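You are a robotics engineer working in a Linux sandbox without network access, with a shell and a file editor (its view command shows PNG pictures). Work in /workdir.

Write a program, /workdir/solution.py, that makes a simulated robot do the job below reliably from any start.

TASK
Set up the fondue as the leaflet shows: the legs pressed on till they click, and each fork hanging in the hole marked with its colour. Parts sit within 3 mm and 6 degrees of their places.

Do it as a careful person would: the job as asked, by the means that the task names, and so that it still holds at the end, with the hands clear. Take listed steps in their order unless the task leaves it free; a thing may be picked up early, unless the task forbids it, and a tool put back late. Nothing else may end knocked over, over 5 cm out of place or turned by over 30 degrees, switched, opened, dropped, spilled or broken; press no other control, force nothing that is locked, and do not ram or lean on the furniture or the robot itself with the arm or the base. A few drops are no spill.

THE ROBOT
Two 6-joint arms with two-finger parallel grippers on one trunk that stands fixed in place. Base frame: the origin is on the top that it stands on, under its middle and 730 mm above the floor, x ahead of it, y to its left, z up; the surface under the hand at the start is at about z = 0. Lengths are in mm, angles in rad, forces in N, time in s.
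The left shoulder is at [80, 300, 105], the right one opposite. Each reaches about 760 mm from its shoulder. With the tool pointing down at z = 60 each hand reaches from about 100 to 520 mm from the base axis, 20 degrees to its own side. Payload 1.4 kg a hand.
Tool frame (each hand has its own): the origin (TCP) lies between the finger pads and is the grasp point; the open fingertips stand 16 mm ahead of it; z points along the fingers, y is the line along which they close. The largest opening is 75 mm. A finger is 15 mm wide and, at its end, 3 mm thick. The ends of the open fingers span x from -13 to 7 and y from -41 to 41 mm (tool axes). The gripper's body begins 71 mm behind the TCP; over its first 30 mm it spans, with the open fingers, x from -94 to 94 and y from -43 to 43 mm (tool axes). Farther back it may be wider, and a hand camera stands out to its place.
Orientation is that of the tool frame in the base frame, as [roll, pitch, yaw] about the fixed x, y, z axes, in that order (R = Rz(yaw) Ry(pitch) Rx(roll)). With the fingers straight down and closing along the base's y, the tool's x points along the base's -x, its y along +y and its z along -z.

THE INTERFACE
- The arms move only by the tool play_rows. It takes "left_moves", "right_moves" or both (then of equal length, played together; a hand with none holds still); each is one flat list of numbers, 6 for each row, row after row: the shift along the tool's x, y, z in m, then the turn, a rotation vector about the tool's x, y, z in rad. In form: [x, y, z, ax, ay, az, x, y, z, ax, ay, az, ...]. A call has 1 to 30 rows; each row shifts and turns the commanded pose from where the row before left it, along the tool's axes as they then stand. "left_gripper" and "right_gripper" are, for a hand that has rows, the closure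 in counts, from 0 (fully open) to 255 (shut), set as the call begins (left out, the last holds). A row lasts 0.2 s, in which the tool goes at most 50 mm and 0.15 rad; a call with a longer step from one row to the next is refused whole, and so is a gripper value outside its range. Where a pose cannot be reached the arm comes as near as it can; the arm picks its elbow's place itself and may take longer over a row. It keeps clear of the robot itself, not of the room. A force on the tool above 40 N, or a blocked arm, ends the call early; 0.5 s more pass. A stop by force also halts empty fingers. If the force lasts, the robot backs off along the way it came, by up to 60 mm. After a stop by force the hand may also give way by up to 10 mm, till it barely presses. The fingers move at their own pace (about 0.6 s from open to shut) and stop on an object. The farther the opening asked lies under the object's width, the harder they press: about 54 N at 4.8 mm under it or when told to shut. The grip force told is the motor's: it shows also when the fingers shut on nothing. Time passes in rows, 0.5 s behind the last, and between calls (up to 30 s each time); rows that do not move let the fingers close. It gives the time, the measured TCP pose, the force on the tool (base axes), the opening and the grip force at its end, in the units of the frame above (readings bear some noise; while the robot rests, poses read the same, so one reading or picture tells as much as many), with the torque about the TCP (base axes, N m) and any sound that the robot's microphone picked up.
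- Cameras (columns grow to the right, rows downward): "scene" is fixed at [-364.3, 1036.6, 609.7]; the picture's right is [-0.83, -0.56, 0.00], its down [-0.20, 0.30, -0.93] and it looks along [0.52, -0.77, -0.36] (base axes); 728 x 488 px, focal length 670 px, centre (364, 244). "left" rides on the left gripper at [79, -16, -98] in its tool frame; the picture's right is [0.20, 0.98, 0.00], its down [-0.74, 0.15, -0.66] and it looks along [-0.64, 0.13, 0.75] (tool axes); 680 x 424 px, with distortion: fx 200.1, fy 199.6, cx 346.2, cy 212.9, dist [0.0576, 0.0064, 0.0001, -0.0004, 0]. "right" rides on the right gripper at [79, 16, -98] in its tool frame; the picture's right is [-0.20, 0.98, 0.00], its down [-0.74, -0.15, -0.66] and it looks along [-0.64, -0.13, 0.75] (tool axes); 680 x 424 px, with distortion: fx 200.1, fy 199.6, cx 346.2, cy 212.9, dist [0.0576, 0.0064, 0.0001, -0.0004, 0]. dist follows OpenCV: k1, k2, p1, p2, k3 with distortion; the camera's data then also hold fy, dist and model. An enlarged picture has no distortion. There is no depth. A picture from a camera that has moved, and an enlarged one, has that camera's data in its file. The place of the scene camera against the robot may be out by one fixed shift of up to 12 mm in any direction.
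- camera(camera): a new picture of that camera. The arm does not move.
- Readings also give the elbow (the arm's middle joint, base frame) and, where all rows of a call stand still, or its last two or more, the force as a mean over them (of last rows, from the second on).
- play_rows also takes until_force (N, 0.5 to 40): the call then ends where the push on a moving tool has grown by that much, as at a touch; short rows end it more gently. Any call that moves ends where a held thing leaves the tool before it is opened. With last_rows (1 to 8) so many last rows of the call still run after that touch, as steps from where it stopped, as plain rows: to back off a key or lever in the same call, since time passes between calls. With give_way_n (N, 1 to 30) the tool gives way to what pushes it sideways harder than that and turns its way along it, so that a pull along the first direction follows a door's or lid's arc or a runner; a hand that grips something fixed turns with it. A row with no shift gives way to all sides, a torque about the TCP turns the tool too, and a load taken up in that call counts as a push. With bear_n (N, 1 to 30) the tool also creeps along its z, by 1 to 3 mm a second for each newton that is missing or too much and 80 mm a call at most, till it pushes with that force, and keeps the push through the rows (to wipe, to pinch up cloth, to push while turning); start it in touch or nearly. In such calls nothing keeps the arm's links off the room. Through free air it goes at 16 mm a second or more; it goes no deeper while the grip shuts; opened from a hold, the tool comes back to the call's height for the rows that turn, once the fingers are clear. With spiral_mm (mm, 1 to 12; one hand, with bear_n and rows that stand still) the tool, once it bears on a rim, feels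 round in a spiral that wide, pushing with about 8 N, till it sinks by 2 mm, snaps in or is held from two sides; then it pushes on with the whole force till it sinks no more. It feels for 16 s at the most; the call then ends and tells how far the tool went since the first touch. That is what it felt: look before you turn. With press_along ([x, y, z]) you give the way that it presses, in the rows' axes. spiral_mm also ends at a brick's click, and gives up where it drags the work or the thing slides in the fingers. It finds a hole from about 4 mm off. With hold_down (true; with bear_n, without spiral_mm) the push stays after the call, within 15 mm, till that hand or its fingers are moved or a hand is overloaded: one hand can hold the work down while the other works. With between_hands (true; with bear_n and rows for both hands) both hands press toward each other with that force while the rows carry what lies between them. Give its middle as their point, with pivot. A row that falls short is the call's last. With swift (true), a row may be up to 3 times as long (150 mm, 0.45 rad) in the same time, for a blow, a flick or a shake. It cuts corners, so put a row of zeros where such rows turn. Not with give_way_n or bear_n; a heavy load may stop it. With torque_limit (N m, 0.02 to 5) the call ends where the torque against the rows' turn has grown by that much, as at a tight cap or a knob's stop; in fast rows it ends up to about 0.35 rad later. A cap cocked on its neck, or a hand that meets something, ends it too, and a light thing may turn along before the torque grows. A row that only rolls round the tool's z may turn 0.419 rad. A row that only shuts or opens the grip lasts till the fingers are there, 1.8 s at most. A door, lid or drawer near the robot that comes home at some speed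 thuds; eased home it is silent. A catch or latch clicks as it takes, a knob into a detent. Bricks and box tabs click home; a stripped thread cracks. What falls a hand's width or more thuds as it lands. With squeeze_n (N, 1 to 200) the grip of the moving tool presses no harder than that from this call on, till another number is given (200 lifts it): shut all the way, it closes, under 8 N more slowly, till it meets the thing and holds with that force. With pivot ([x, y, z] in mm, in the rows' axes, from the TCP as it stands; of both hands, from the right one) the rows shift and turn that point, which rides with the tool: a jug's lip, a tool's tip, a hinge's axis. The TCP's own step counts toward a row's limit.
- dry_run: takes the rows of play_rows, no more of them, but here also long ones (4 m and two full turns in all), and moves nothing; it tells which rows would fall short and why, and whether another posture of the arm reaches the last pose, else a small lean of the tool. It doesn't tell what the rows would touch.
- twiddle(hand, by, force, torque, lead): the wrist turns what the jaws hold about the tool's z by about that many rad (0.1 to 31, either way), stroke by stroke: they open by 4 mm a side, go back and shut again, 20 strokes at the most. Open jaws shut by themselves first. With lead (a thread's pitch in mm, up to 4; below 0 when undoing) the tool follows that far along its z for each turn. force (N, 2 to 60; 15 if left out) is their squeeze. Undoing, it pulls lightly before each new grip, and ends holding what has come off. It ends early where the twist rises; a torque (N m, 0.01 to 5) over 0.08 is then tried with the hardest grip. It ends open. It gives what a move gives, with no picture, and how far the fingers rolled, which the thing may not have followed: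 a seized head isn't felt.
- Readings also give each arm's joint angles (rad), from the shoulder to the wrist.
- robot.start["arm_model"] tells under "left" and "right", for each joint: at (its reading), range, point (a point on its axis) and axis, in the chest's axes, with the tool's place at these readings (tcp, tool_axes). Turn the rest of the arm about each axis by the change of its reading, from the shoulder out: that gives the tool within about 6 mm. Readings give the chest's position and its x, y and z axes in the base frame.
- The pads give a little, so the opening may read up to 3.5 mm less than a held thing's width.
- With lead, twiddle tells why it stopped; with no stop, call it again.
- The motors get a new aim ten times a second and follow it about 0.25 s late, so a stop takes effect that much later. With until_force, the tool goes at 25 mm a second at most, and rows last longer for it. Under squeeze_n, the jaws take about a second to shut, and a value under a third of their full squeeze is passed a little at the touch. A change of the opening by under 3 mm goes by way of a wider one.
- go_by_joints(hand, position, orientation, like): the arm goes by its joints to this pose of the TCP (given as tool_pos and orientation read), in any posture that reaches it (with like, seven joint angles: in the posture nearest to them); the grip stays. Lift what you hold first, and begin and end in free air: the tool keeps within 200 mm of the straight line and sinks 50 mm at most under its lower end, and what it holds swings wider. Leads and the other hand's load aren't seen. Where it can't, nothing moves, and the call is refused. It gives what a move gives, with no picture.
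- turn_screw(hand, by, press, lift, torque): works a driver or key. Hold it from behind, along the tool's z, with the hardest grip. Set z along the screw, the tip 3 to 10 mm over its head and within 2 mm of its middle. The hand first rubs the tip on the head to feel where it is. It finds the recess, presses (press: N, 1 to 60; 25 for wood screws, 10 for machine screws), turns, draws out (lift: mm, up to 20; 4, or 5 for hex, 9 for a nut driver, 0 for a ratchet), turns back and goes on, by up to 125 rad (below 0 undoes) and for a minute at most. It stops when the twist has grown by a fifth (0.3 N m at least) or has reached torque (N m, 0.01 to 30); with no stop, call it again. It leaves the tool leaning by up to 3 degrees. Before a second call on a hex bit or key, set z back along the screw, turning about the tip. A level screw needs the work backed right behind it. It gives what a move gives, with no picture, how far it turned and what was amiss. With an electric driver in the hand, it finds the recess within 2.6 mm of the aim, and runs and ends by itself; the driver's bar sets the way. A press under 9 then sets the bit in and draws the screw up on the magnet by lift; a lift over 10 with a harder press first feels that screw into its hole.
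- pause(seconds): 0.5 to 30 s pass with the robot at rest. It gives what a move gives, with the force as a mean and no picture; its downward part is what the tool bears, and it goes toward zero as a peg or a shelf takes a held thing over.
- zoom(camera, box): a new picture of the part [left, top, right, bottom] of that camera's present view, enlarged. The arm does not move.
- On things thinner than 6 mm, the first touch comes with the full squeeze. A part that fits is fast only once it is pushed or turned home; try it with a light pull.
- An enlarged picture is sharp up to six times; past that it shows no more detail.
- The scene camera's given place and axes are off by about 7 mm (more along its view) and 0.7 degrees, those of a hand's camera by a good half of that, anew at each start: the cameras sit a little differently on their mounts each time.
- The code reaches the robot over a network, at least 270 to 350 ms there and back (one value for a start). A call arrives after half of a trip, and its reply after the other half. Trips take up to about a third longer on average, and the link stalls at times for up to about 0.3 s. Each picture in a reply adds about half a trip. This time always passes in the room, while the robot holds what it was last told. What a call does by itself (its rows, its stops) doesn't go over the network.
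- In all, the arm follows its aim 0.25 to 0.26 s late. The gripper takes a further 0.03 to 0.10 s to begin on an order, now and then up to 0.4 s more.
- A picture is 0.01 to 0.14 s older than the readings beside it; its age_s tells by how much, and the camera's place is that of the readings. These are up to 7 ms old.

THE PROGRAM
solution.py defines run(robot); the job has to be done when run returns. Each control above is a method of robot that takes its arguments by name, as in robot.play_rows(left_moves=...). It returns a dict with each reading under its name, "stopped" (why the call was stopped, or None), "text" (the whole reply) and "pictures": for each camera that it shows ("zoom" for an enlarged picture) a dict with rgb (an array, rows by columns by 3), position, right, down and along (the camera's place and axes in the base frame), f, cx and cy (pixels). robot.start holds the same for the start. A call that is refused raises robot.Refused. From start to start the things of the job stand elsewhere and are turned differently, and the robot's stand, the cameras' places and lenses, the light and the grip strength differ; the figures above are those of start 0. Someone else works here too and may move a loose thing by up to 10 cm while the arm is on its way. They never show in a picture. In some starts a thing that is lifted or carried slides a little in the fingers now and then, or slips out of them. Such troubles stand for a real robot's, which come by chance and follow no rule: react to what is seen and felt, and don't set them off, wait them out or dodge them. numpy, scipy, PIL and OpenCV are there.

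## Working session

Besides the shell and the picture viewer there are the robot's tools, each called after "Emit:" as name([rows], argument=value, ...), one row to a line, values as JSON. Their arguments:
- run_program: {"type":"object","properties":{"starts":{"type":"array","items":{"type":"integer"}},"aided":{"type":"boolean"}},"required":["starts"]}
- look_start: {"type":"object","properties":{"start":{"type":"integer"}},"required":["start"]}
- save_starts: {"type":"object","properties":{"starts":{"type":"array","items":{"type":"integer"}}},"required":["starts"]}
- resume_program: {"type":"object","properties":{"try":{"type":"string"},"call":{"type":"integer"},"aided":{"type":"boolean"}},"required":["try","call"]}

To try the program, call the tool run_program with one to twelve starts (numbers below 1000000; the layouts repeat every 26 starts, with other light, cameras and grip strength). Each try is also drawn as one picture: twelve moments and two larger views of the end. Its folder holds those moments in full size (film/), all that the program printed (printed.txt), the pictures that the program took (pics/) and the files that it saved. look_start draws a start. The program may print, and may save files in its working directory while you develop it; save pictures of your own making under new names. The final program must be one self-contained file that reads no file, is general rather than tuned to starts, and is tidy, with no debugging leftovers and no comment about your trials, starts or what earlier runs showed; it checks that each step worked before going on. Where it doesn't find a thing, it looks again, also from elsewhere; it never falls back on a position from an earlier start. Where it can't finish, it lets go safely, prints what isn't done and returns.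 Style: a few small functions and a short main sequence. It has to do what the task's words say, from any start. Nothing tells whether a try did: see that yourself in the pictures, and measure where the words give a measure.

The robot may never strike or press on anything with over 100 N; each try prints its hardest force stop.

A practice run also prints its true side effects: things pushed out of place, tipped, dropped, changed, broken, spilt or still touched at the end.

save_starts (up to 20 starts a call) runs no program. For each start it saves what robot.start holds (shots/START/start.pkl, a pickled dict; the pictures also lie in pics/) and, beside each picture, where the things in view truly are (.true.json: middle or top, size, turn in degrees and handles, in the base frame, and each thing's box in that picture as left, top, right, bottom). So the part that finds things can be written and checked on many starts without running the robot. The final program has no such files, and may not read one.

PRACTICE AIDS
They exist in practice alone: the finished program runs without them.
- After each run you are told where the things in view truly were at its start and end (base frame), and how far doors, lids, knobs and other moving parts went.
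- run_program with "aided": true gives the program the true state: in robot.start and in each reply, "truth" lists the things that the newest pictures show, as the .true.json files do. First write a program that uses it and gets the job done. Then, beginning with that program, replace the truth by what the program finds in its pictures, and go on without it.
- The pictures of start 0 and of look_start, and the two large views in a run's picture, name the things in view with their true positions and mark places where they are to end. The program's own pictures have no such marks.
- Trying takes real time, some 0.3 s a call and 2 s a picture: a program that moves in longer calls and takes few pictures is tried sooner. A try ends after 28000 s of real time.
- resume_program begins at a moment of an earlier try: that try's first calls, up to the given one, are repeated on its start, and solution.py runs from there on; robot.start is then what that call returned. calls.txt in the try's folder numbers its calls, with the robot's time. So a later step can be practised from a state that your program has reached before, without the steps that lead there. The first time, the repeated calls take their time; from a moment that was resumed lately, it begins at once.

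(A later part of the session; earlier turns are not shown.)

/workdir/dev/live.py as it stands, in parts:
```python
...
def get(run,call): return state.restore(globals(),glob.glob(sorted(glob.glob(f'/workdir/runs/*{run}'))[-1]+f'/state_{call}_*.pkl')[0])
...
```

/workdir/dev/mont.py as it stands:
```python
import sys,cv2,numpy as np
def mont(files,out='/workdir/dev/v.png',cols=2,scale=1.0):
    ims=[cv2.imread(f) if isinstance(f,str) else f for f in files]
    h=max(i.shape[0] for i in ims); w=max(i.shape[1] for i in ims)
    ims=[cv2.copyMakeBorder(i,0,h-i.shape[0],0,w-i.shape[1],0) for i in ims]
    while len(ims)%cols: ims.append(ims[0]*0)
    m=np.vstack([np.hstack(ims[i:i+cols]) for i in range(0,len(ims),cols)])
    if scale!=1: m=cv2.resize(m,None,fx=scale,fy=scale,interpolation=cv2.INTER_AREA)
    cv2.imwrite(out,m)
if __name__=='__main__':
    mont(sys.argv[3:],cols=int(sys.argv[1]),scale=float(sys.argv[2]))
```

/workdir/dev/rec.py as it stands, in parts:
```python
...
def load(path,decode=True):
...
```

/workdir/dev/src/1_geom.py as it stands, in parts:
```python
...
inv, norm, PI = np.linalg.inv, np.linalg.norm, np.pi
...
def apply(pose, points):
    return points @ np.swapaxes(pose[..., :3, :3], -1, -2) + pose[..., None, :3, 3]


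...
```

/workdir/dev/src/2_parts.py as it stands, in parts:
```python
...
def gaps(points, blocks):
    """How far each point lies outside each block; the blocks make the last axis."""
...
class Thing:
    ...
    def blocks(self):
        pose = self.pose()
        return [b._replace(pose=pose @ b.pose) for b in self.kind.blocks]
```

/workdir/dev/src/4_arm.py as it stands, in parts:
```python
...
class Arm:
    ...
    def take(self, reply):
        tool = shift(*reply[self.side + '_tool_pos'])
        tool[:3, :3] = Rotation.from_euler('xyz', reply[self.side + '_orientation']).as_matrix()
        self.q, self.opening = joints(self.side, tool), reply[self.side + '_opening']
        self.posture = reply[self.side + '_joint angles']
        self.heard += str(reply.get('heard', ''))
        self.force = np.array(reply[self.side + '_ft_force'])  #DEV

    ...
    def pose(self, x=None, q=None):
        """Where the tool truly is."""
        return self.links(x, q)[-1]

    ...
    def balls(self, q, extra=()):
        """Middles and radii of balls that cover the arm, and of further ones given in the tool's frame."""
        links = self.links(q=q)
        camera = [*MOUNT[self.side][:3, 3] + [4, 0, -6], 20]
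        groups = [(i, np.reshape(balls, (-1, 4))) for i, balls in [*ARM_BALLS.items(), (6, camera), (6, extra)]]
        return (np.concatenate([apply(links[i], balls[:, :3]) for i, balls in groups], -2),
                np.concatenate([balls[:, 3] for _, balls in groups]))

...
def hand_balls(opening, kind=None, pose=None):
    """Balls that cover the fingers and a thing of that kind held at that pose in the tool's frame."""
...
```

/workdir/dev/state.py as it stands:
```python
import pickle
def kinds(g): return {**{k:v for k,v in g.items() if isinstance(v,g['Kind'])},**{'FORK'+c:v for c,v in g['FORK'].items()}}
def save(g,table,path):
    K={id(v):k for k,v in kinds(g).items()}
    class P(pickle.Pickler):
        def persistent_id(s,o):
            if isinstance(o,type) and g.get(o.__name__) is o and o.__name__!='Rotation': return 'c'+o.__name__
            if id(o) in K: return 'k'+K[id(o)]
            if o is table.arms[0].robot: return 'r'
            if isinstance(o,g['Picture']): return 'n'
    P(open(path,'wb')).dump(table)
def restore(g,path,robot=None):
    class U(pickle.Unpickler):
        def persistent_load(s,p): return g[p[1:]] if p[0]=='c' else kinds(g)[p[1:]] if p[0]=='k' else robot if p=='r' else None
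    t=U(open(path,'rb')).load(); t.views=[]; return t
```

```bash
cd /workdir; cat dev/src/6_main.py
```

```text
# ---------------------------------------------------------------- handling a part

Grip = namedtuple('Grip', 'holds width opening')
Job = namedtuple('Job', 'thing grips lift carrier seat sink turning drop press', defaults=(0, 0))
AROUND = spin('z', np.arange(48) * PI / 24)
TILTS = np.radians(np.arange(-50, 61, 10))[:, None]
FREE = np.zeros(48)                                          # the cost of each heading AROUND the wanted one
ALIGNED = np.tile([0] + [1] * 23, 2)
FIXED = np.ravel([[cost] + [np.inf] * 11 for cost in (0, 8, 12, 8)])    # quarter turns serve as a stop on the way


def pinch(height, depth, width, opening, aside=0):
    """Tool poses, by tilt and heading, that pinch a round thing at this height, so deep along the fingers."""
    return Grip(AROUND @ shift(0, aside, height) @ spin('y', PI - TILTS) @ shift(1, 0, -depth), width, opening)


def effort(table, arm, tools, rise, opening, but=()):
    """How awkward each tool pose is, together with the one so far above it; infinite if it cannot be had."""
    q = arm.solve(np.array([tools, shift(z=rise) @ tools]))
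    spare = np.minimum(q - LOW, HIGH - q).min((0, -1))
    q[:, ~(spare > .02)] = np.nan
    room = clearance(arm, q, hand_balls(opening), table.obstacles(arm, but)).min(0)
    tilt = np.arcsin(-tools[..., 2, 0].clip(-1, 1))
    cost = (8 / room.clip(.1, 16) + .004 / spare.clip(.01, .4) ** 2 + 2 * (tilt - .17) ** 2 + 40 * (tilt - .7).clip(0) ** 2
            + q[0] ** 2 @ [.1, .4, 0, 0, 1.5, .1])
    return np.where(room > 1, cost, np.inf)


def choose_grip(table, job, attempt):
    """The arm, grip and tool pose that best suit both taking the thing and putting it in its place."""
    choices = []
    for arm in table.arms:
        for grip in job.grips:
            take = effort(table, arm, job.thing.pose() @ grip.holds, job.lift, grip.opening)
            put = effort(table, arm, job.carrier.pose() @ job.seat @ grip.holds, job.sink + 15, grip.width + 14,
                         [job.thing])
            put = np.min([np.roll(put, -i, 1) + cost for i, cost in enumerate(job.turning)], 0)
            choices.append((take + put - attempt * RANDOM.random(take.shape) ** 8, arm, grip))
    for _ in range(150):
        cost, arm, grip = min(choices, key=lambda choice: choice[0].min())
        best = np.unravel_index(cost.argmin(), cost.shape)
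        DEBUG(' grip', arm.side, best, 'cost %.2f' % cost[best])  #DEV
        if np.isinf(cost[best]):
            break
        table.park(arm)
        if abs(arm.opening - grip.opening) > 2:
            arm.grip(grip.opening)
        tool = job.thing.pose() @ grip.holds[best]
        if all(arm.reaches(shift(*p) @ tool) for p in [*circle(2.5, -2, 4), (0, 0, job.lift)]):
            return arm, grip, grip.holds[best]
        cost += np.exp(-4 * norm((grip.holds - grip.holds[best])[..., :3], axis=(2, 3)) ** 2)
        cost[best] = np.inf
    raise Trouble('no grip suits it')


def pick_up(table, job, attempt):
    thing = job.thing
    arm, grip, hold = choose_grip(table, job, attempt)
    table.travel(arm, arm.solve(shift(z=job.lift) @ thing.pose() @ hold))
    thing.loosen(flat(3))
    for height in (20, 0, None):
        if not table.look(arm, thing):
            thing.lost = True
            arm.glide(shift(z=job.lift) @ thing.pose() @ hold)
            raise Trouble('it is not where it was')
        if height is not None:
            arm.glide(shift(z=height + 2) @ thing.pose() @ hold)
            arm.settle(shift(z=height) @ thing.pose() @ hold, 2.5 if height else 1.4)
    DEBUG(' at grasp', as_step(inv(thing.pose() @ hold) @ arm.pose()) * DEG)  #DEV
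    arm.grip(0)
    DEBUG(' opening', arm.opening)  #DEV
    if not max(1, grip.width - 4.5) < arm.opening < grip.width + 4:
        arm.grip(grip.opening)
        arm.glide(shift(z=job.lift) @ arm.pose())
        raise Trouble('the grip missed it')
    arm.held, thing.origin = thing, thing.pose()
    thing.hand_to(arm)
    thing.loosen([1, 1, .5, .02, .02, .02])
    if len(thing.kind.turns) == 1:                           # the fingers centre a round thing
        table.belief.insist(lambda x: inv(thing.pose(x) @ hold) @ arm.pose(x), [9, .15, 9, .004, 1, .004])
    arm.glide(shift(z=job.lift) @ arm.pose(), 3)


def tool_for(arm, job, seat, height):
    """The tool pose that holds the thing so high above its seat."""
    return shift(z=height) @ job.carrier.pose() @ seat @ inv(job.thing.pose()) @ arm.pose()


def offset(job, seat):
    return as_step(inv(job.carrier.pose() @ seat) @ job.thing.pose())


def check_hold(table, arm, *others):
    """Sees how the thing now lies in the fingers."""
    for slide in (.2, 3, 8):
        arm.held.loosen(slide * np.array([1, 1, 1, .015, .015, .015]))
        if table.look(arm, arm.held, *others):
            return
    raise Trouble('it cannot be seen in the fingers')


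def check_carrier(table, arm, job):
    """Sees just where the part stands that the thing goes on; all of them ride on the board."""
    for slide in (.1, 6):
        table.board.loosen(flat(slide, slide / 100))
        if table.look(arm, job.carrier) is not False:
            return
    table.board.lost = True
    raise Trouble(f'the {job.carrier.name} is not where it was')


def line_up(table, arm, job):
    """Carries the thing to just above its seat, till the camera shows it in line."""
    check_hold(table, arm)
    seats = job.seat @ AROUND
    cost = effort(table, arm, tool_for(arm, job, seats, 0), job.sink + 15, arm.opening + 14, [job.thing])
    seat = seats[np.argmin(np.minimum(cost, 50) + job.turning)]
    table.travel(arm, arm.solve(tool_for(arm, job, seat, job.sink + 15)))
    for gap in (15, 4, 4, 4, 4):
        arm.settle(tool_for(arm, job, seat, job.sink + gap), 1 if gap < 10 else 2.5)
        check_carrier(table, arm, job)
        check_hold(table, arm, job.carrier)
        miss = offset(job, seat)
        DEBUG(' hover', miss * DEG)  #DEV
        if gap < 10 and norm(miss * [1, 1, 0, 30, 30, 30]) < 1:
            break
    return seat


def push_in(arm, job, seat):
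    """Lowers the thing into its seat in short steps, and feels round for the hole where it sticks."""
    arm.heard = ''
    for height in np.r_[np.arange(job.sink - 5, job.drop + 4, -12), job.drop]:
        goal = tool_for(arm, job, seat, height - 2)
        arm.shiver(np.linspace(arm.q, arm.solve(goal), 10))
        DEBUG(' down to', height, offset(job, seat) * DEG, 'F', arm.force)  #DEV
        for radius in (1.5, 3):
            if offset(job, seat)[2] > height + 2:
                arm.shiver(arm.solve(np.array([shift(*p) @ goal for p in circle(radius, -2, 18)] + [goal])))
                DEBUG(' felt round', offset(job, seat) * DEG, 'F', arm.force)  #DEV
        if offset(job, seat)[2] > height + 2:
            raise Trouble('it sticks on the rim')
        if job.press:
            return press(arm, job, seat)


def press(arm, job, seat):
    """Presses the thing straight down, harder and harder, till it clicks."""
    q, point = arm.solve(tool_for(arm, job, seat, 0)), job.thing.pose()[:3, 3]
    levers = np.array([np.cross(link[:3, 'xyz'.index(axis)], link[:3, 3] - point)[2]
                       for link, axis in zip(arm.links(), 'zyyyxz')])
    with suppress(Trouble):
        for force in range(8, job.press, 5):
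            arm.play([q + levers * force / STIFFNESS], 2.5)
            DEBUG(' press', force, offset(job, seat) * DEG, 'F', arm.force, arm.heard)  #DEV
            if arm.heard_click():
                break
        arm.play([q], 6)
    job.thing.clicked = arm.heard_click()
    if not job.thing.clicked:
        raise Trouble('it does not click')


def let_go(arm):
    arm.held.hand_to(None)
    arm.held, arm.bias = None, arm.idle_bias
    arm.play([arm.q])
    arm.grip(min(arm.opening + 16, 75))
    arm.glide(shift(z=35) @ arm.pose())


def inspect(table, arm, job, seat):
    """Sees how the thing sits, now that the hand is off it."""
    job.thing.put(seat, [1.5, 1.5, 2, .03, .03, .02], job.carrier)
    table.board.loosen(flat(1, .01))
    table.look(arm, job.carrier)
    job.thing.lost = not (table.look(arm, job.thing, job.carrier) or job.thing.clicked)
    DEBUG(' check', not job.thing.lost, offset(job, seat) * DEG)  #DEV


def is_done(job):
    if job.press or job.thing.lost or isinstance(job.thing.carrier, Arm):
        return job.thing.clicked
    off = inv(job.carrier.pose() @ job.seat) @ job.thing.pose()
    turn = heading(off) if job.turning is FIXED else 0
    return max(norm(off[:2, 3]), abs(off[2, 3])) < 3 and off[2, 2] > np.cos(.1) and abs(turn) < .08


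def back_off(job):
    """Lifts a held thing clear of its seat, or notes that it has slipped out."""
    arm = job.thing.carrier
    arm.grip(0)
    if arm.opening < 1:
        job.thing.lost = True
        let_go(arm)
    else:
        floor = max((job.carrier.pose() @ job.seat)[2, 3] + job.sink + 15, job.thing.origin[2, 3] + job.lift)
        arm.glide(shift(z=max(floor - job.thing.pose()[2, 3], 0)) @ arm.pose())


def put_back(table, job):
    arm = job.thing.carrier
    tool = job.thing.origin @ inv(job.thing.pose()) @ arm.pose()
    table.travel(arm, arm.solve(shift(z=job.lift) @ tool))
    arm.settle(shift(z=job.lift) @ tool)
    arm.glide(tool, 3)
    let_go(arm)


def attempt_job(table, job, attempt):
    """Takes the job up from wherever the attempt before has left it."""
    thing = job.thing
    if thing.carrier in table.arms:
        back_off(job)
    if table.board.lost:
        table.find_again(table.board, table.board.pose())
    if thing.lost:
        guesses = [] if thing.origin is None else [job.carrier.pose() @ job.seat, thing.origin]
        table.find_again(thing, *guesses, thing.pose())
    if is_done(job):
        return thing.hand_to(job.carrier)
    if thing.carrier not in table.arms:
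        pick_up(table, job, attempt)
    arm = thing.carrier
    seat = line_up(table, arm, job)
    push_in(arm, job, seat)
    let_go(arm)
    inspect(table, arm, job, seat)


def succeeds(table, name, step, *arguments):
    try:
        step(table, *arguments)
    except (Trouble, table.robot.Refused) as trouble:
        print(f'{name}: {trouble}')
        DEBUG('TROUBLE', trouble)  #DEV
        return False
    return True


def install(table, job):
    for attempt in range(7):
        DEBUG('==', job.thing.name)  #DEV
        succeeds(table, job.thing.name, attempt_job, job, attempt)
        if is_done(job):
            return True
    if job.thing.carrier in table.arms:
        succeeds(table, job.thing.name, put_back, job)
    return False


def plan(board, cup, light, legs, ring, pot, forks):
    jobs = [Job(cup, [pinch(14, 10, 48, 66)] + [pinch(16, 12, 4, 20, way) for way in (-22, 22)], 30, board,
                shift(z=11), 5, FREE),
            Job(light, [pinch(12, 12, 38, 54)], 30, cup, shift(z=9), 10, FREE, drop=4)]
    jobs += [Job(leg, [pinch(56, 4, 15, 40)], 45, board, pin @ shift(z=16), 12, FREE, press=30)
             for leg, pin in zip(legs, PINS)]
    jobs += [Job(ring, [pinch(3.5, 8, 48, 70, way) for way in (-72, 72)], 45, board, shift(z=86), 11, FIXED),
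             Job(pot, [pinch(60, 6, 3, 36, way) for way in (-55.5, 55.5)], 45, ring,
                 shift(z=-7) @ spin('z', -PI / 4), 14, FIXED)]
    return jobs + [Job(forks[c], [pinch(134, 4, 14, 40)], 86, ring, HOLES[c] @ shift(z=-64), 71, ALIGNED)
                   for c in ('blue', 'green', 'yellow', 'red')]


def set_up(table):
    jobs = plan(*find_kit(table))
    while jobs and install(table, jobs[0]):
        jobs.pop(0)
    if jobs:
        raise Trouble(', '.join(job.thing.name for job in jobs))


def run(robot):
    table = Table(robot)
    if succeeds(table, 'Not done', set_up):
        print('The fondue is set up.')
    succeeds(table, 'Parking the arms', Table.park)
```

```bash
cd /workdir; cat dev/debug.py dev/build.py dev/judge.py dev/ed.py dev/live.py dev/fm.py dev/rec.py
```

```text
import sys, os, time, traceback
sys.path.insert(0,'/workdir/dev')
np.set_printoptions(precision=1,suppress=True,linewidth=220,legacy='1.25') if int(np.__version__[0])>1 else np.set_printoptions(precision=1,suppress=True,linewidth=220)
DEG=np.array([1,1,1,57.3,57.3,57.3]); _N=[0]; _F=[None]; _run=run; _C=[0]
def DEBUG(*a): print(*a,file=_F[0],flush=True)
def overlay(picture,view,step,edge,offset,ok):
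    im=picture.rgb.clip(0,255).astype(np.uint8)[...,::-1].copy()
    cv2.drawContours(im,cv2.findContours((picture.free<.5).astype(np.uint8),cv2.RETR_LIST,cv2.CHAIN_APPROX_SIMPLE)[0],-1,(160,90,0),1)
    for u,o in zip(picture.project(apply(view@as_pose(step[:6]),edge.points)),ok): cv2.circle(im,tuple(int(v) for v in np.round(u*8)),10,(0,255,0) if o else (255,0,255),-1,cv2.LINE_AA,3)
    return im
def REPORT(picture,view,step,edge,offset,ok,support,surprise,good,scale):
    if picture.name=='fingers' or picture in _T[0].views: return
    _N[0]+=1; im=overlay(picture,view,step,edge,offset,ok); cv2.putText(im,'%d %s %.2f'%(_N[0],picture.name,support),(5,18),0,.6,(0,255,255),2); cv2.imwrite('fits/%d.jpg'%_N[0],im,[1,92])
    DEBUG('   fit',_N[0],'c%d'%_C[0],picture.name,'OK' if good else 'BAD','n%d s%.2f u%.0f'%(len(ok),support,surprise),step*np.r_[DEG,1],'%.1fpx/mm'%scale)
_T=[None]; _init=Table.__init__
def _keep(self,robot): _T[0]=self; _init(self,robot)
Table.__init__=_keep
_find,_plan,_install=find_kit,plan,install; _R=[None]; _K={}
def find_kit(table):
    import state,glob
    if _R[0].start['t']>1:
        f=glob.glob('/workdir/runs/%s/state_%s_*.pkl'%tuple(_FROM.split(':')))[0]; old=state.restore(globals(),f,_R[0]); DEBUG('resumed',f)
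        table.__dict__.update(old.__dict__); table.board=table.things[0]
    else: table.kit=_find(table); table.done=0
    return table.kit
def plan(*kit): return _plan(*kit)[_T[0].done:]
def _stamp(r): return '%.0f'%r['t']
def install(table,job):
    import state
    _R[0].pause(seconds=.5); state.save(globals(),table,'state_%d_%s.pkl'%(_C[0],_stamp(_K['last']))); DEBUG('#### job',table.done,'call',_C[0],'t',_K['last']['t'])
    r=_install(table,job); table.done+=1; return r
def run(robot):
    from rec import Rec
    class Count(Rec):
        def _put(s,n,k,r):
            _C[0]+=n!='start'; Rec._put(s,n,k,r)
            if 't' in r: _K['last']=r
            for key in r:
                if not key.startswith(('left_','right_','chest','stops so')) and key not in('t','text','pictures','truth') and 'joints allow' not in key and r[key] and n=='play_rows': DEBUG('   !! c%d'%_C[0],key,r[key])
    if robot.start['t']>1:
        import pickle; robot.start['pictures']={c:dict(p,rgb=cv2.imdecode(p['rgb'],1)) for c,p in pickle.load(open('/workdir/runs/%s/log.pkl'%_FROM.split(':')[0],'rb'))[2]['pictures'].items()}
    os.makedirs('fits',exist_ok=True); _F[0]=open('debug.txt','w'); t0=time.time(); _R[0]=Count(robot)
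    try: _run(_R[0])
    except Exception: DEBUG(traceback.format_exc()); print(traceback.format_exc()[-200:])
    print('real %.0fs cpu %.0fs'%(time.time()-t0,time.process_time()))
import glob,sys,re
src=''.join(open(f).read() for f in sorted(glob.glob('/workdir/dev/src/[1-6]_*.py')))
if 'final' in sys.argv:
    out=''.join(l for l in src.splitlines(True) if not l.rstrip().endswith('#DEV'))
    open('/workdir/solution.py','w').write(re.sub(r'\n+(# -----)',r'\n\n\n\1',re.sub(r'\n{4,}','\n\n\n',out)))
else:
    n=[a for a in sys.argv[1:] if a.isdigit()]
    open('/workdir/solution.py','w').write(src+open('/workdir/dev/debug.py').read()+''.join(f'\n_FROM={a!r}\n' for a in sys.argv if ':' in a)+(f'\ndef plan(*kit): return _plan(*kit)[_T[0].done:{n[0]}]\n' if n else ''))
"""judge RUN_PREFIX: last truth of each part against its place, and the troubles"""
import sys,glob,numpy as np,collections,re; from rec import load
for r in sorted(glob.glob('/workdir/runs/'+sys.argv[1]+'*')):
    d=open(r+'/debug.txt').read(); name=None; ev=[]
    for l in d.split('\n'):
        if l.startswith('=='): name=l[3:]
        if l.startswith('TROUBLE'): ev.append(f'{name}:{l[8:40]}')
        if l.startswith((' felt','  SHORT')): ev.append(f'{name}:{l.split()[0]}')
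    print(r.split('/')[-1],dict(collections.Counter(ev)),'BAD',dict(collections.Counter(re.findall(r'c\d+ (\D+) BAD',d))))
def sub(f,*pairs):
    p='/workdir/dev/src/'+[x for x in __import__('os').listdir('/workdir/dev/src') if x.startswith(str(f))][0]; s=open(p).read()
    for a,b in zip(pairs[::2],pairs[1::2]):
        if isinstance(a,tuple):
            i=s.index(a[0]); j=s.index(a[1],i) if a[1] else len(s); s=s[:i]+b+s[j:]
        else:
            assert s.count(a)==1,(s.count(a),a); s=s.replace(a,b)
    open(p,'w').write(s)
import sys,glob; sys.path.insert(0,'/workdir/dev')
exec(''.join(open(f).read() for f in sorted(glob.glob('/workdir/dev/src/[1-6]_*.py')))+open('/workdir/dev/debug.py').read())
_F[0]=sys.stdout
import state
def get(run,call): return state.restore(globals(),glob.glob(sorted(glob.glob(f'/workdir/runs/*{run}'))[-1]+f'/state_{call}_*.pkl')[0])
import pickle
def samples(runs,name):
    for run in runs:
        for d in pickle.load(open(sorted(glob.glob(f'/workdir/runs/*{run}'))[-1]+'/fits.pkl','rb')):
            if name in d['name']:
                p=object.__new__(Picture); p.rgb=cv2.imdecode(d['png'],1).astype(np.float32); p.focal,p.centre,p.name,p.maps=d['focal'],d['centre'],d['name'],{}
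                p.free=np.unpackbits(d['free'])[:p.rgb[...,0].size].reshape(p.rgb.shape[:2]).astype(np.float32); p.pose=lambda x=None,c=d['camera']:c
                d['screens']=[Block(*b) for b in d['screens']]; d['run']=run; yield p,d
def sheet(ims,cols=2,scale=1):
    ims=[cv2.resize(i,(int(680*scale),int(423*scale)),interpolation=cv2.INTER_AREA) for i in ims]; ims+=[ims[0]*0]*(-len(ims)%cols)
    cv2.imwrite('/workdir/dev/v.png',np.vstack([np.hstack(ims[i:i+cols]) for i in range(0,len(ims),cols)]))
plan=_plan
import sys,glob; sys.path.insert(0,'/workdir/dev')
from mont import mont
r=sorted(glob.glob('/workdir/runs/*'+sys.argv[1]))[-1]; n=sys.argv[2:]
mont([f'{r}/fits/{i}.jpg' for i in n],cols=2 if len(n)<5 else 3,scale=1 if len(n)<5 else .7)
import pickle,cv2,numpy as np
class Rec:
    """Logs each call and reply for study afterwards."""
    def __init__(s,robot,path='log.pkl'):
        s._r=robot; s.Refused=robot.Refused; s.start=robot.start; s._f=open(path,'wb'); s._put('start',{},robot.start)
    def _put(s,n,k,r):
        r=dict(r); r['pictures']={c:dict(p,rgb=cv2.imencode('.png',p['rgb'])[1]) for c,p in r.get('pictures',{}).items()}
        pickle.dump((n,k,r),s._f); s._f.flush()
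    def __getattr__(s,n):
        def f(**k):
            r=getattr(s._r,n)(**k); s._put(n,k,r); return r
        return f
def load(path,decode=True):
    out=[]; f=open(path,'rb')
    while True:
        try: n,k,r=pickle.load(f)
        except EOFError: return out
        if decode:
            for p in r['pictures'].values(): p['rgb']=cv2.imdecode(p['rgb'],1)
        out.append((n,k,r))
```

```bash
cd /workdir; ls runs/026_start62; grep -n "==\|####\|TROUBLE" runs/026_start62/debug.txt | head -40; cat runs/026_start62/printed.txt
```

```text
calls.txt
debug.txt
film
film.png
fits
log.pkl
pics
printed.txt
solution.py
state_130_250.pkl
state_168_315.pkl
state_58_123.pkl
state_94_192.pkl
45:#### job 0 call 58 t 123.0
46:== cup
72:#### job 1 call 94 t 192.2
73:== tea light
101:#### job 2 call 130 t 249.6
102:== leg
132:#### job 3 call 168 t 315.1
133:== leg
190:TROUBLE it does not click
191:== leg
195:TROUBLE it cannot be seen in the fingers
196:== leg
204:TROUBLE the board is not where it was
205:== leg
235:TROUBLE the arm cannot get there
236:== leg
253:TROUBLE the arm cannot get there
254:== leg
257:TROUBLE the arm cannot get there
258:== leg
261:TROUBLE the arm cannot get there
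262:TROUBLE a pose is out of reach
263:TROUBLE leg, leg, leg, ring, pot, blue fork, green fork, yellow fork, red fork
leg: it does not click
leg: it cannot be seen in the fingers
leg: the board is not where it was
leg: the arm cannot get there
leg: the arm cannot get there
leg: the arm cannot get there
leg: the arm cannot get there
leg: a pose is out of reach
Not done: leg, leg, leg, ring, pot, blue fork, green fork, yellow fork, red fork
real 861s cpu 45s
```

```bash
cd /workdir; sed -n 101,265p runs/026_start62/debug.txt | cut -c1-230
```

```text
#### job 2 call 130 t 249.6
== leg
 grip left (6, 1) cost 1.48
  route 1 ends [29.  59.5] lack 0.4
  route 1 ends [67.  18.7] lack 0.0
   fit 24 c141 leg OK n81 s0.89 u0 [ 0.1 -0.6 -0.3 -0.3  0.1 -0.  -0.3] 5.2px/mm
  settle [ 0.2  0.1  1.1  0.1  0.1 -0. ] bias [ 1.7 -0.4 -0.7 -1.5  0.6  0.6] F [-1.6 -2.  -1.2]
   fit 25 c144 leg OK n82 s0.90 u2 [-0.1 -0.6 -0.6 -0.3  0.1  0.  -0.5] 6.3px/mm
  settle [-0.7  0.6 -0.6  0.1  0.1 -0.2] bias [ 0.4 -1.7 -0.4 -1.4  0.6  0.4] F [2.5 2.5 0.3]
   fit 26 c147 leg OK n84 s0.94 u3 [-0.6  0.1 -0.8 -0.2  0.3  0.  -0.3] 6.1px/mm
 at grasp [ 0.5  0.2 -0.1  0.1 -0.2 -0.2]
 opening 13.6
   fit 27 c150 leg OK n61 s0.95 u3 [ 1.4  0.3 -0.4 -0.  -0.5 -0.  -0.7] 5.1px/mm
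  route 1 ends [29.2 15.4] lack 0.0
  settle [-0.1  0.7 -0.2 -0.1  0.1 -0. ] bias [ 0.1 -1.7 -0.6 -1.7  1.   0.3] F [-0.3 -0.2 -0.2]
   fit 28 c155 board OK n217 s0.76 u1 [ 0.6 -0.2  0.2 -0.1 -0.2 -0.2  0.1] 2.1px/mm
   fit 29 c156 board OK n75 s0.80 u6 [-0.   0.2  0.1 -0.2 -0.1  0.2 -0.7] 4.6px/mm
   fit 30 c156 leg OK n61 s0.95 u2 [ 0.2 -0.2 -0.1  0.  -0.3  0.   0. ] 5.4px/mm
 hover [-0.9  0.1 25.9  0.1  0.4  0.1]
  settle [-0.3  0.2 -0.8  0.1  0.  -0.2] bias [-0.2 -1.4 -1.9 -0.8  0.7  0.8] F [-0.6  0.  -0.1]
   fit 31 c158 board OK n208 s0.75 u2 [-0.1 -0.2 -0.4 -0.   0.  -0.  -0.3] 2.2px/mm
   fit 32 c159 board OK n50 s0.76 u2 [ 0.1  0.  -0.1 -0.1  0.   0.  -0.6] 4.8px/mm
   fit 33 c159 leg OK n62 s0.97 u0 [ 0.1 -0.  -0.1  0.1 -0.1  0.   0. ] 5.4px/mm
 hover [-0.2  0.  15.8  0.1 -0.1  0.2]
 down to 7 [ 0.  -0.7  5.4 -0.   0.  -0.1] F [ 0.6 -0.6  0.4]
   !! c161 heard snap
 press 8 [0.1 0.6 0.2 0.1 0.1 0.1] F [ 1.  -0.8  5.8] snap
   fit 34 c166 board OK n197 s0.75 u1 [ 0.  -0.5  0.1 -0.1 -0.  -0.2  0.2] 2.3px/mm
   fit 35 c167 board OK n32 s1.00 u0 [ 0.  -0.1  0.   0.  -0.  -0.  -0. ] 4.1px/mm
   fit 36 c167 leg OK n107 s0.98 u0 [-0.2  0.5  0.7  0.1  0.3 -0.  -0.1] 5.4px/mm
 check True [-0.2  0.5  0.6  0.1  0.3 -0. ]
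#### job 3 call 168 t 315.1
== leg
 grip left (6, 1) cost 1.42
  route 2 ends [16.  18.6] lack 4.8
   fit 37 c177 leg OK n81 s0.86 u0 [ 0.  -0.8 -0.2 -0.2  0.2 -0.  -0.1] 5.2px/mm
  settle [-0.1  0.8  0.5 -0.  -0.1  0.2] bias [-0.2 -1.9  0.4 -1.7  0.3 -1. ] F [-0.3 -0.3 -0.1]
   fit 38 c180 leg OK n84 s0.93 u0 [-0.3 -0.2 -0.3 -0.1  0.2  0.  -0.1] 6.3px/mm
  settle [-0.1 -1.1 -0.8  0.1  0.  -0.2] bias [ 0.2 -1.6 -0.8 -1.3  0.2  0.1] F [0.8 1.1 0.1]
   fit 39 c183 leg OK n83 s0.95 u1 [ 0.1 -0.3 -0.2 -0.1  0.3 -0.  -0.2] 6.1px/mm
 at grasp [ 0.7 -0.9  0.6  0.  -0.2 -0.2]
 opening 13.6
   fit 40 c186 leg OK n60 s0.63 u2 [ 0.4 -0.1 -0.4 -0.2  0.3 -0.  -0.7] 5.1px/mm
  route 1 ends [30.2 15.4] lack 0.4
  settle [ 0.5  0.4  0.3 -0.1 -0.  -0.1] bias [-0.2 -1.5 -0.5 -1.5  0.7  0.3] F [-0.3 -0.6 -0.5]
   fit 41 c190 board OK n269 s0.78 u5 [ 0.9 -1.1 -0.3  0.1  0.1 -0.1 -0.4] 2.6px/mm
   fit 42 c191 board OK n162 s0.53 u2 [ 0.   0.1 -0.2  0.   0.1 -0.  -0.2] 3.8px/mm
   fit 43 c191 leg OK n60 s0.68 u0 [-0.   0.  -0.1 -0.1  0.5 -0.  -0.2] 5.4px/mm
 hover [-1.5  0.3 27.4  0.   0.4  0.2]
  settle [ 3.4 -1.3  5.7 -0.2 -1.4  0.2] bias [-1.3  3.5  4.3 -1.6  1.  -2.3] F [ 0.7 -0.2  5.1]
  settle [ 3.2 -1.3  5.7 -0.2 -1.3  0.1] bias [-2.3  8.1  9.5 -2.   1.4 -3.6] F [ 0.4 -1.   5.9]
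  settle [ 2.9 -1.7  5.6 -0.2 -1.3  0.1] bias [-2.7 11.2 15.4 -2.5  2.  -4.4] F [-0.3  0.3  7.4]
  settle [ 2.6 -1.9  5.6 -0.2 -1.2  0.1] bias [-2.6 14.7 21.1 -3.   2.6 -4.7] F [1.3 0.3 8.4]
   fit 44 c196 board OK n289 s0.76 u3 [-0.6 -0.4 -0.3  0.1  0.2 -0.1 -0.3] 2.9px/mm
   fit 45 c197 board OK n159 s0.48 u1 [ 0.   0.  -0.2  0.   0.  -0.  -0.2] 3.9px/mm
   fit 46 c197 leg OK n61 s0.69 u0 [ 0.   0.1 -0.1 -0.1  0.4 -0.  -0.3] 5.4px/mm
 hover [ 4.5  1.9 21.7  0.4 -1.   0. ]
  settle [ 3.  -1.6  5.5 -0.4 -1.3  0. ] bias [-2.8 19.3 25.3 -3.1  3.9 -4.9] F [-0.5 -0.6 11.8]
  settle [ 2.9 -1.7  5.4 -0.5 -1.3  0.2] bias [-2.3 24.2 29.4 -3.1  5.8 -5. ] F [-0.1  0.3 12. ]
  settle [ 2.9 -1.5  5.4 -0.3 -1.4  0. ] bias [-3.  31.1 32.3 -2.6  6.4 -5.6] F [ 0.3  0.3 13.1]
  settle [ 2.7 -1.9  5.2 -0.3 -1.3  0.2] bias [-2.5 35.8 35.5 -2.3  7.6 -6.1] F [ 2.5  0.2 15.8]
   fit 47 c202 board OK n288 s0.75 u2 [-0.1  0.2 -0.3  0.1  0.1  0.  -0.3] 2.9px/mm
   fit 48 c203 board OK n161 s0.49 u1 [ 0.   0.  -0.2  0.   0.  -0.  -0.3] 3.9px/mm
   fit 49 c203 leg OK n60 s0.68 u0 [ 0.1  0.  -0.1 -0.1  0.3 -0.  -0.3] 5.3px/mm
 hover [ 4.7  1.5 21.4  0.4 -1.1 -0.2]
  settle [ 2.8 -2.1  5.2 -0.3 -1.2  0.2] bias [-1.9 38.6 40.6 -2.3  9.  -6.4] F [ 1.2  0.4 16.9]
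  settle [ 2.6 -2.1  5.1 -0.2 -1.3  0.2] bias [-1.6 42.2 44.2 -2.1  9.7 -7. ] F [-0.5  0.6 16.4]
  settle [ 3.  -2.   4.8 -0.2 -1.1  0.1] bias [-1.6 44.1 50.3 -2.3 10.5 -7.6] F [-0.8  2.  17.6]
  settle [ 2.6 -2.2  3.9 -0.1 -1.   0. ] bias [-1.5 45.6 53.6 -1.9 10.9 -7.6] F [ 0.2  0.8 19.3]
   fit 50 c208 board OK n290 s0.64 u10 [-0.6  0.6 -0.6  0.1  0.   0.  -0.1] 2.8px/mm
   fit 51 c209 board OK n164 s0.46 u17 [-0.1  0.1 -0.6  0.1  0.2 -0.  -1.3] 3.9px/mm
   fit 52 c209 leg OK n60 s0.68 u0 [ 0.   0.  -0.1 -0.1  0.3 -0.  -0.3] 5.3px/mm
 hover [ 5.   1.1 20.6  0.2 -1.   0. ]
  settle [ 3.2 -2.2  4.  -0.1 -1.1 -0.1] bias [-2.3 47.  57.5 -1.1 10.9 -7.5] F [-0.9 -0.7 19. ]
  settle [ 2.9 -2.4  3.6 -0.1 -1.2 -0. ] bias [-2.6 49.  60.   0.7 10.9 -7.5] F [ 0.  -0.2 20.4]
  settle [ 2.8 -2.4  3.6 -0.1 -1.1 -0. ] bias [-2.7 50.6 62.9  1.9 10.9 -7.5] F [-0.8  1.7 21.9]
  settle [ 2.4 -2.5  3.5 -0.2 -1.2 -0. ] bias [-2.  53.2 64.8  4.  11.7 -6.5] F [-0.9  1.3 21. ]
   fit 53 c214 board OK n290 s0.58 u5 [-0.6  0.4 -0.6  0.1  0.1 -0.  -0.3] 2.8px/mm
   fit 54 c215 board OK n163 s0.43 u20 [-0.2  0.  -0.8  0.1  0.2 -0.1 -1.4] 3.9px/mm
   fit 55 c215 leg OK n60 s0.68 u0 [-0.1  0.1 -0.1 -0.   0.4 -0.  -0.2] 5.3px/mm
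 hover [ 5.1  0.9 20.3  0.4 -1.2  0.1]
 down to 7 [25.8  4.4 13.4  1.1 -5.   0.2] F [ 1.8 -1.4 22.2]
 felt round [42.9  7.2  9.6  1.4 -7.9 -0.3] F [ 3.1 -2.3 15.4]
 felt round [42.3  6.3  2.6  1.2 -7.2 -0.4] F [ 4.6 -2.9 10.1]
 press 8 [40.1  5.9 -1.9  1.  -6.7 -0.5] F [ 5.4 -4.4 18.4] 
 press 13 [42.   6.6 -5.3  1.2 -6.9 -0.6] F [ 5.7 -5.5 20.9] 
 press 18 [ 49.3   7.9 -11.3   1.2  -7.7  -0.7] F [ 8.4 -6.8 18.3] 
 press 23 [ 52.7   8.4 -14.2   1.3  -8.1  -0.7] F [ 9.5 -9.4 15.2] 
 press 28 [ 51.3   8.1 -15.8   1.2  -7.8  -0.7] F [10.3 -8.  14.3] 
TROUBLE it does not click
== leg
   fit 56 c227 leg BAD n60 s0.03 u0 [0. 0. 0. 0. 0. 0. 0.] 5.3px/mm
   fit 57 c228 leg BAD n60 s0.45 u6 [-4.9  2.4 -2.8  3.1  0.3  0.  -0. ] 4.0px/mm
   fit 58 c229 leg BAD n50 s0.38 u2 [-3.1  3.1 -8.2  2.2  5.4 -0.3 -0.2] 2.4px/mm
TROUBLE it cannot be seen in the fingers
== leg
   fit 59 c232 leg OK n63 s0.54 u2 [-6.8  2.3 -4.6  2.5  4.1  0.6 -0.1] 2.4px/mm
  route 1 ends [13.6 15.4] lack 0.0
  settle [ -0.6  -5.  -10.7   1.   -0.7  -0.2] bias [ 0.3 52.6 29.8 56.   0.7 -0.6] F [ 0.1 -0.4 -0.4]
  settle [-2.6  1.3 -3.8  0.4  0.6 -0. ] bias [-0.3 52.8 22.5 57.1 -1.7 -1.3] F [ 0.2  0.5 -0.9]
  settle [-0.   0.1 -3.1  0.1  0.3 -0.1] bias [-0.7 51.2 20.1 60.1 -2.2 -1.2] F [ 1.4 -0.8 -0.2]
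   fit 60 c238 board BAD n272 s0.03 u0 [0. 0. 0. 0. 0. 0. 0.] 2.6px/mm
   fit 61 c239 board BAD n290 s0.09 u4 [-10.3  -1.6  -0.2   0.    0.    3.    0.1] 2.1px/mm
TROUBLE the board is not where it was
== leg
  route 0 ends [45.3 78.7] lack 0.0
  route 0 ends [77.7 77.1] lack 0.0
spot board [266.8 105.5  -0.7] -1 --
candidate [228 140   0] 2.38
spot board [228. 140.   0.] 0 ++
   fit 62 c249 leg BAD n70 s0.49 u0 [-0.1  0.1 -0.2 -0.   0.7 -0.1 -0. ] 4.7px/mm
   fit 63 c250 leg BAD n70 s0.49 u0 [-0.8  0.   0.2  0.1  0.8  0.1  0. ] 4.1px/mm
   fit 64 c251 leg OK n89 s0.55 u8 [-14.4   6.7 -14.    5.   10.5  -0.4  -0.1] 2.7px/mm
  route 1 ends [76.2 15.2] lack 0.0
  settle [ 0.1  0.8 -9.   0.1  0.2  0.2] bias [-4.1 52.9 -9.  83.3 -3.9 -6.5] F [ 0.1  0.9 -0.9]
  settle [-1.6  0.7 -3.3  0.2  0.2 -0.1] bias [ -4.5  55.1 -16.   84.7  -5.4  -6.6] F [-0.1  0.8 -1.2]
   fit 65 c257 board OK n310 s0.71 u18 [ 0.4  0.3  1.  -0.4  1.8  0.1 -0.1] 2.5px/mm
   fit 66 c258 board OK n228 s0.61 u6 [-0.1  0.1 -0.1 -0.1  0.1 -0.8  0.1] 3.3px/mm
   fit 67 c258 leg BAD n106 s0.43 u5 [  1.    0.2  -1.2   2.7 -12.    1.6   0.1] 4.3px/mm
   fit 68 c259 board OK n235 s0.66 u0 [ 0.  -0.  -0.1 -0.   0.  -0.1 -0. ] 2.8px/mm
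   fit 69 c259 leg OK n72 s0.75 u17 [-5.1 -9.2  1.2 -6.9 14.   3.2  0.1] 3.7px/mm
 hover [ -7.9 -11.5  22.8  -6.1  12.6   3.9]
   !! c260 left hand out of reach, approached as far as the arm can row 4 (row 4: the arm would meet the robot's body; short by 17.0 mm and 0.035 rad)
  SHORT True None
  settle [ -8.1  15.  -11.8  -3.6   5.7   2.4] bias [ -4.7  13.  -14.3  11.4   0.7  -9.1] F [ 2.7  1.8 -1. ]
  settle [-2.  -0.2  1.6 -0.   0.7  0.1] bias [-0.6  9.1 -8.1 -0.   0.4 -4.6] F [-0.4  1.5 -0.3]
  settle [-0.2 -1.1  1.3 -0.1  0.4 -0.1] bias [ 0.4  3.1 -5.  -1.5  0.4 -1.6] F [-2.1 -0.5 -3.2]
  settle [ 0.2 -1.1  2.5  0.3 -0.2 -0.2] bias [ 0.1  2.4 -2.4 -1.9 -0.7 -1.3] F [-0.2  1.4 -0.1]
   fit 70 c265 board OK n291 s0.61 u7 [-0.1  0.5 -1.6  0.3  0.3  0.  -0.6] 3.0px/mm
   fit 71 c266 board OK n240 s0.52 u2 [ 0.  -0.1 -0.3  0.1 -0.  -0.1 -0.2] 3.5px/mm
   fit 72 c266 leg OK n91 s0.69 u7 [ 0.9  0.3 -1.8  0.   6.5  0.2 -0.7] 4.2px/mm
 hover [ 1.8 -1.3 18.1 -0.5  6.   0.2]
   !! c267 left hand out of reach, approached as far as the arm can row 2 (row 2: the arm would meet the robot's body; short by 4.0 mm and 0.07 rad)
  SHORT False None
TROUBLE the arm cannot get there
== leg
   fit 73 c271 leg OK n92 s0.78 u5 [ 0.2 -0.1 -0.3 -0.6  4.1  4.  -0.7] 4.3px/mm
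  route 1 ends [11.8 13.5] lack 0.0
  settle [ 0.3  1.  -0.3 -0.   0.4  0.1] bias [-0.1  1.7 -1.7 -2.2  1.3 -2.2] F [ 0.6 -0.4 -1. ]
   fit 74 c276 board OK n236 s0.61 u8 [-3.4 -1.8 -0.4 -0.1  0.3 -0.4  0.1] 2.5px/mm
   fit 75 c277 board OK n189 s0.59 u2 [-0.1 -0.1 -0.  -0.  -0.1 -0.1  0.2] 2.7px/mm
   fit 76 c277 leg BAD n90 s0.40 u5 [-1.1 -0.1  0.2 -0.5  2.7  2.8  0. ] 4.3px/mm
   fit 77 c278 board OK n208 s0.55 u1 [-0.1 -0.  -0.  -0.  -0.  -0.   0. ] 2.2px/mm
   fit 78 c278 leg OK n52 s0.73 u9 [-2.1  8.  -1.4  3.2  0.4  0.   0.1] 3.5px/mm
 hover [-4.2 11.3 25.2  3.5  0.9  0.4]
  settle [ 0.2  0.5 -0.3 -0.2  0.1 -0.3] bias [-0.4  1.9 -1.8 -1.5  2.   0.1] F [-0.9 -1.5 -1.2]
   fit 79 c280 board OK n288 s0.67 u1 [-0.4 -0.3  0.1 -0.1  0.1 -0.   0.1] 2.7px/mm
   fit 80 c281 board OK n196 s0.55 u1 [-0.1  0.   0.  -0.  -0.   0.   0.1] 2.5px/mm
   fit 81 c281 leg OK n98 s0.57 u4 [ 0.8 -0.1 -0.7 -0.7  4.2  2.3 -0.3] 3.9px/mm
 hover [ 0.1  0.2 14.8 -0.7  4.4  2.5]
   !! c282 left hand out of reach, approached as far as the arm can row 2 (row 2: joint 4 at its end (1 is at the shoulder); short by 20.0 mm and 0.052 rad)
  SHORT True None
TROUBLE the arm cannot get there
== leg
   !! c285 left hand out of reach, approached as far as the arm can row 2 (row 2: joint 4 at its end (1 is at the shoulder); short by 5.0 mm and 0.0 rad)
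  SHORT False None
TROUBLE the arm cannot get there
== leg
   !! c288 left hand out of reach, approached as far as the arm can row 2 (row 2: joint 4 at its end (1 is at the shoulder); short by 5.0 mm and 0.0 rad)
  SHORT True None
TROUBLE the arm cannot get there
TROUBLE a pose is out of reach
TROUBLE leg, leg, leg, ring, pot, blue fork, green fork, yellow fork, red fork
  route 1 ends [ 8.7 67.6] lack 0.0
```

View /workdir/runs/026_start62/film.png

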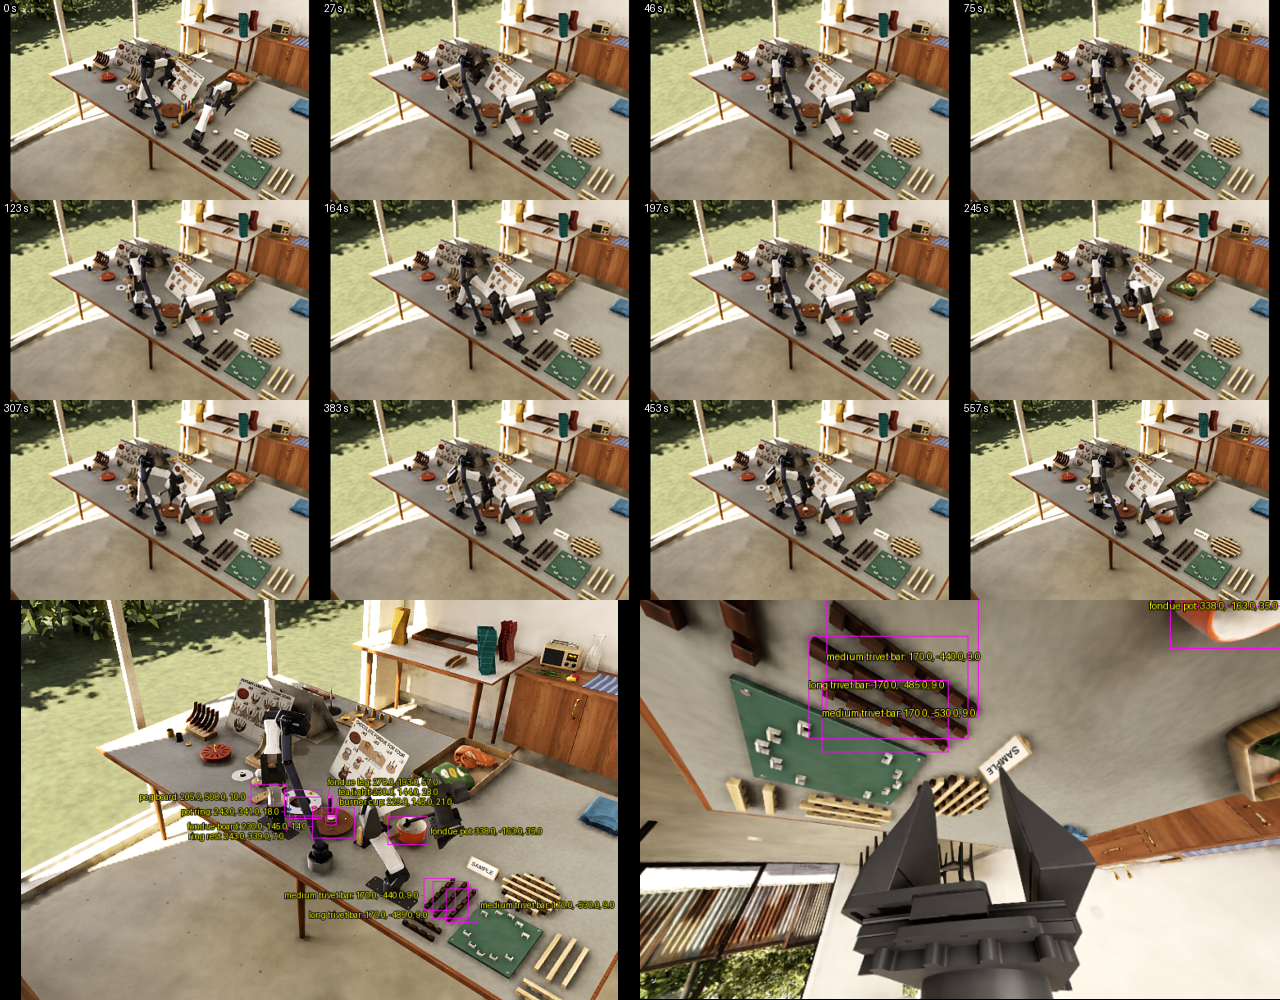

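```bash
cd /workdir; python3 dev/fm.py 026_start62 41 44 53 56; cat > dev/t16.py <<'E'
from live import *
from rec import load
t=get('026_start62',168); L=load('/workdir/runs/026_start62/log.pkl',False)
arm=t.arms[0]; 
for c in (189,195):
    n,k,r=L[c]; print(n); arm.take(r); print(arm.q*57.3); print(arm.pose())
    m,rad=arm.balls(arm.q,hand_balls(14))
    for th in t.things:
        g=gaps(m,th.blocks()).min(-1)-rad; i=g.argmin(); 
        if g[i]<60: print(th.name,th.pose()[:3,3],g[i],i,apply(inv(arm.pose()),m[i:i+1]),rad[i], 'top in tool', apply(inv(arm.pose())@th.pose(),np.array([[0,0,81.]])))
E
cd dev; python3 t16.py
```

```text
play_rows
[-40.9 -11.  118.3  64.2  -1.8   4. ]
[[ -0.7   0.7   0.1 216.9]
 [  0.7   0.7  -0.1 158.7]
 [ -0.2   0.   -1.  101.9]
 [  0.    0.    0.    1. ]]
board [265.6 106.6  -0.2] 58.87777328491211 23 [[ 7.  -8.1 16. ]] -1.0 top in tool [[-65.6  -0.8  33.9]]
ring [243.4 334.8  14.1] 55.1181640625 0 [[227.7 -16.7  26.8]] 42.0 top in tool [[107.9 141.1 -13.4]]
play_rows
[-41.  -11.4 120.   61.3  -1.8   4.2]
[[ -0.7   0.7   0.2 220.1]
 [  0.7   0.7  -0.2 155.7]
 [ -0.2   0.   -1.   96. ]
 [  0.    0.    0.    1. ]]
board [265.6 106.6  -0.2] 52.63117218017578 23 [[ 7.  -8.1 16. ]] -1.0 top in tool [[-61.6  -0.7  29.1]]
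ring [243.4 334.8  14.1] 55.1181640625 0 [[231.3 -18.   13.7]] 42.0 top in tool [[111.3 140.4 -22.9]]
```

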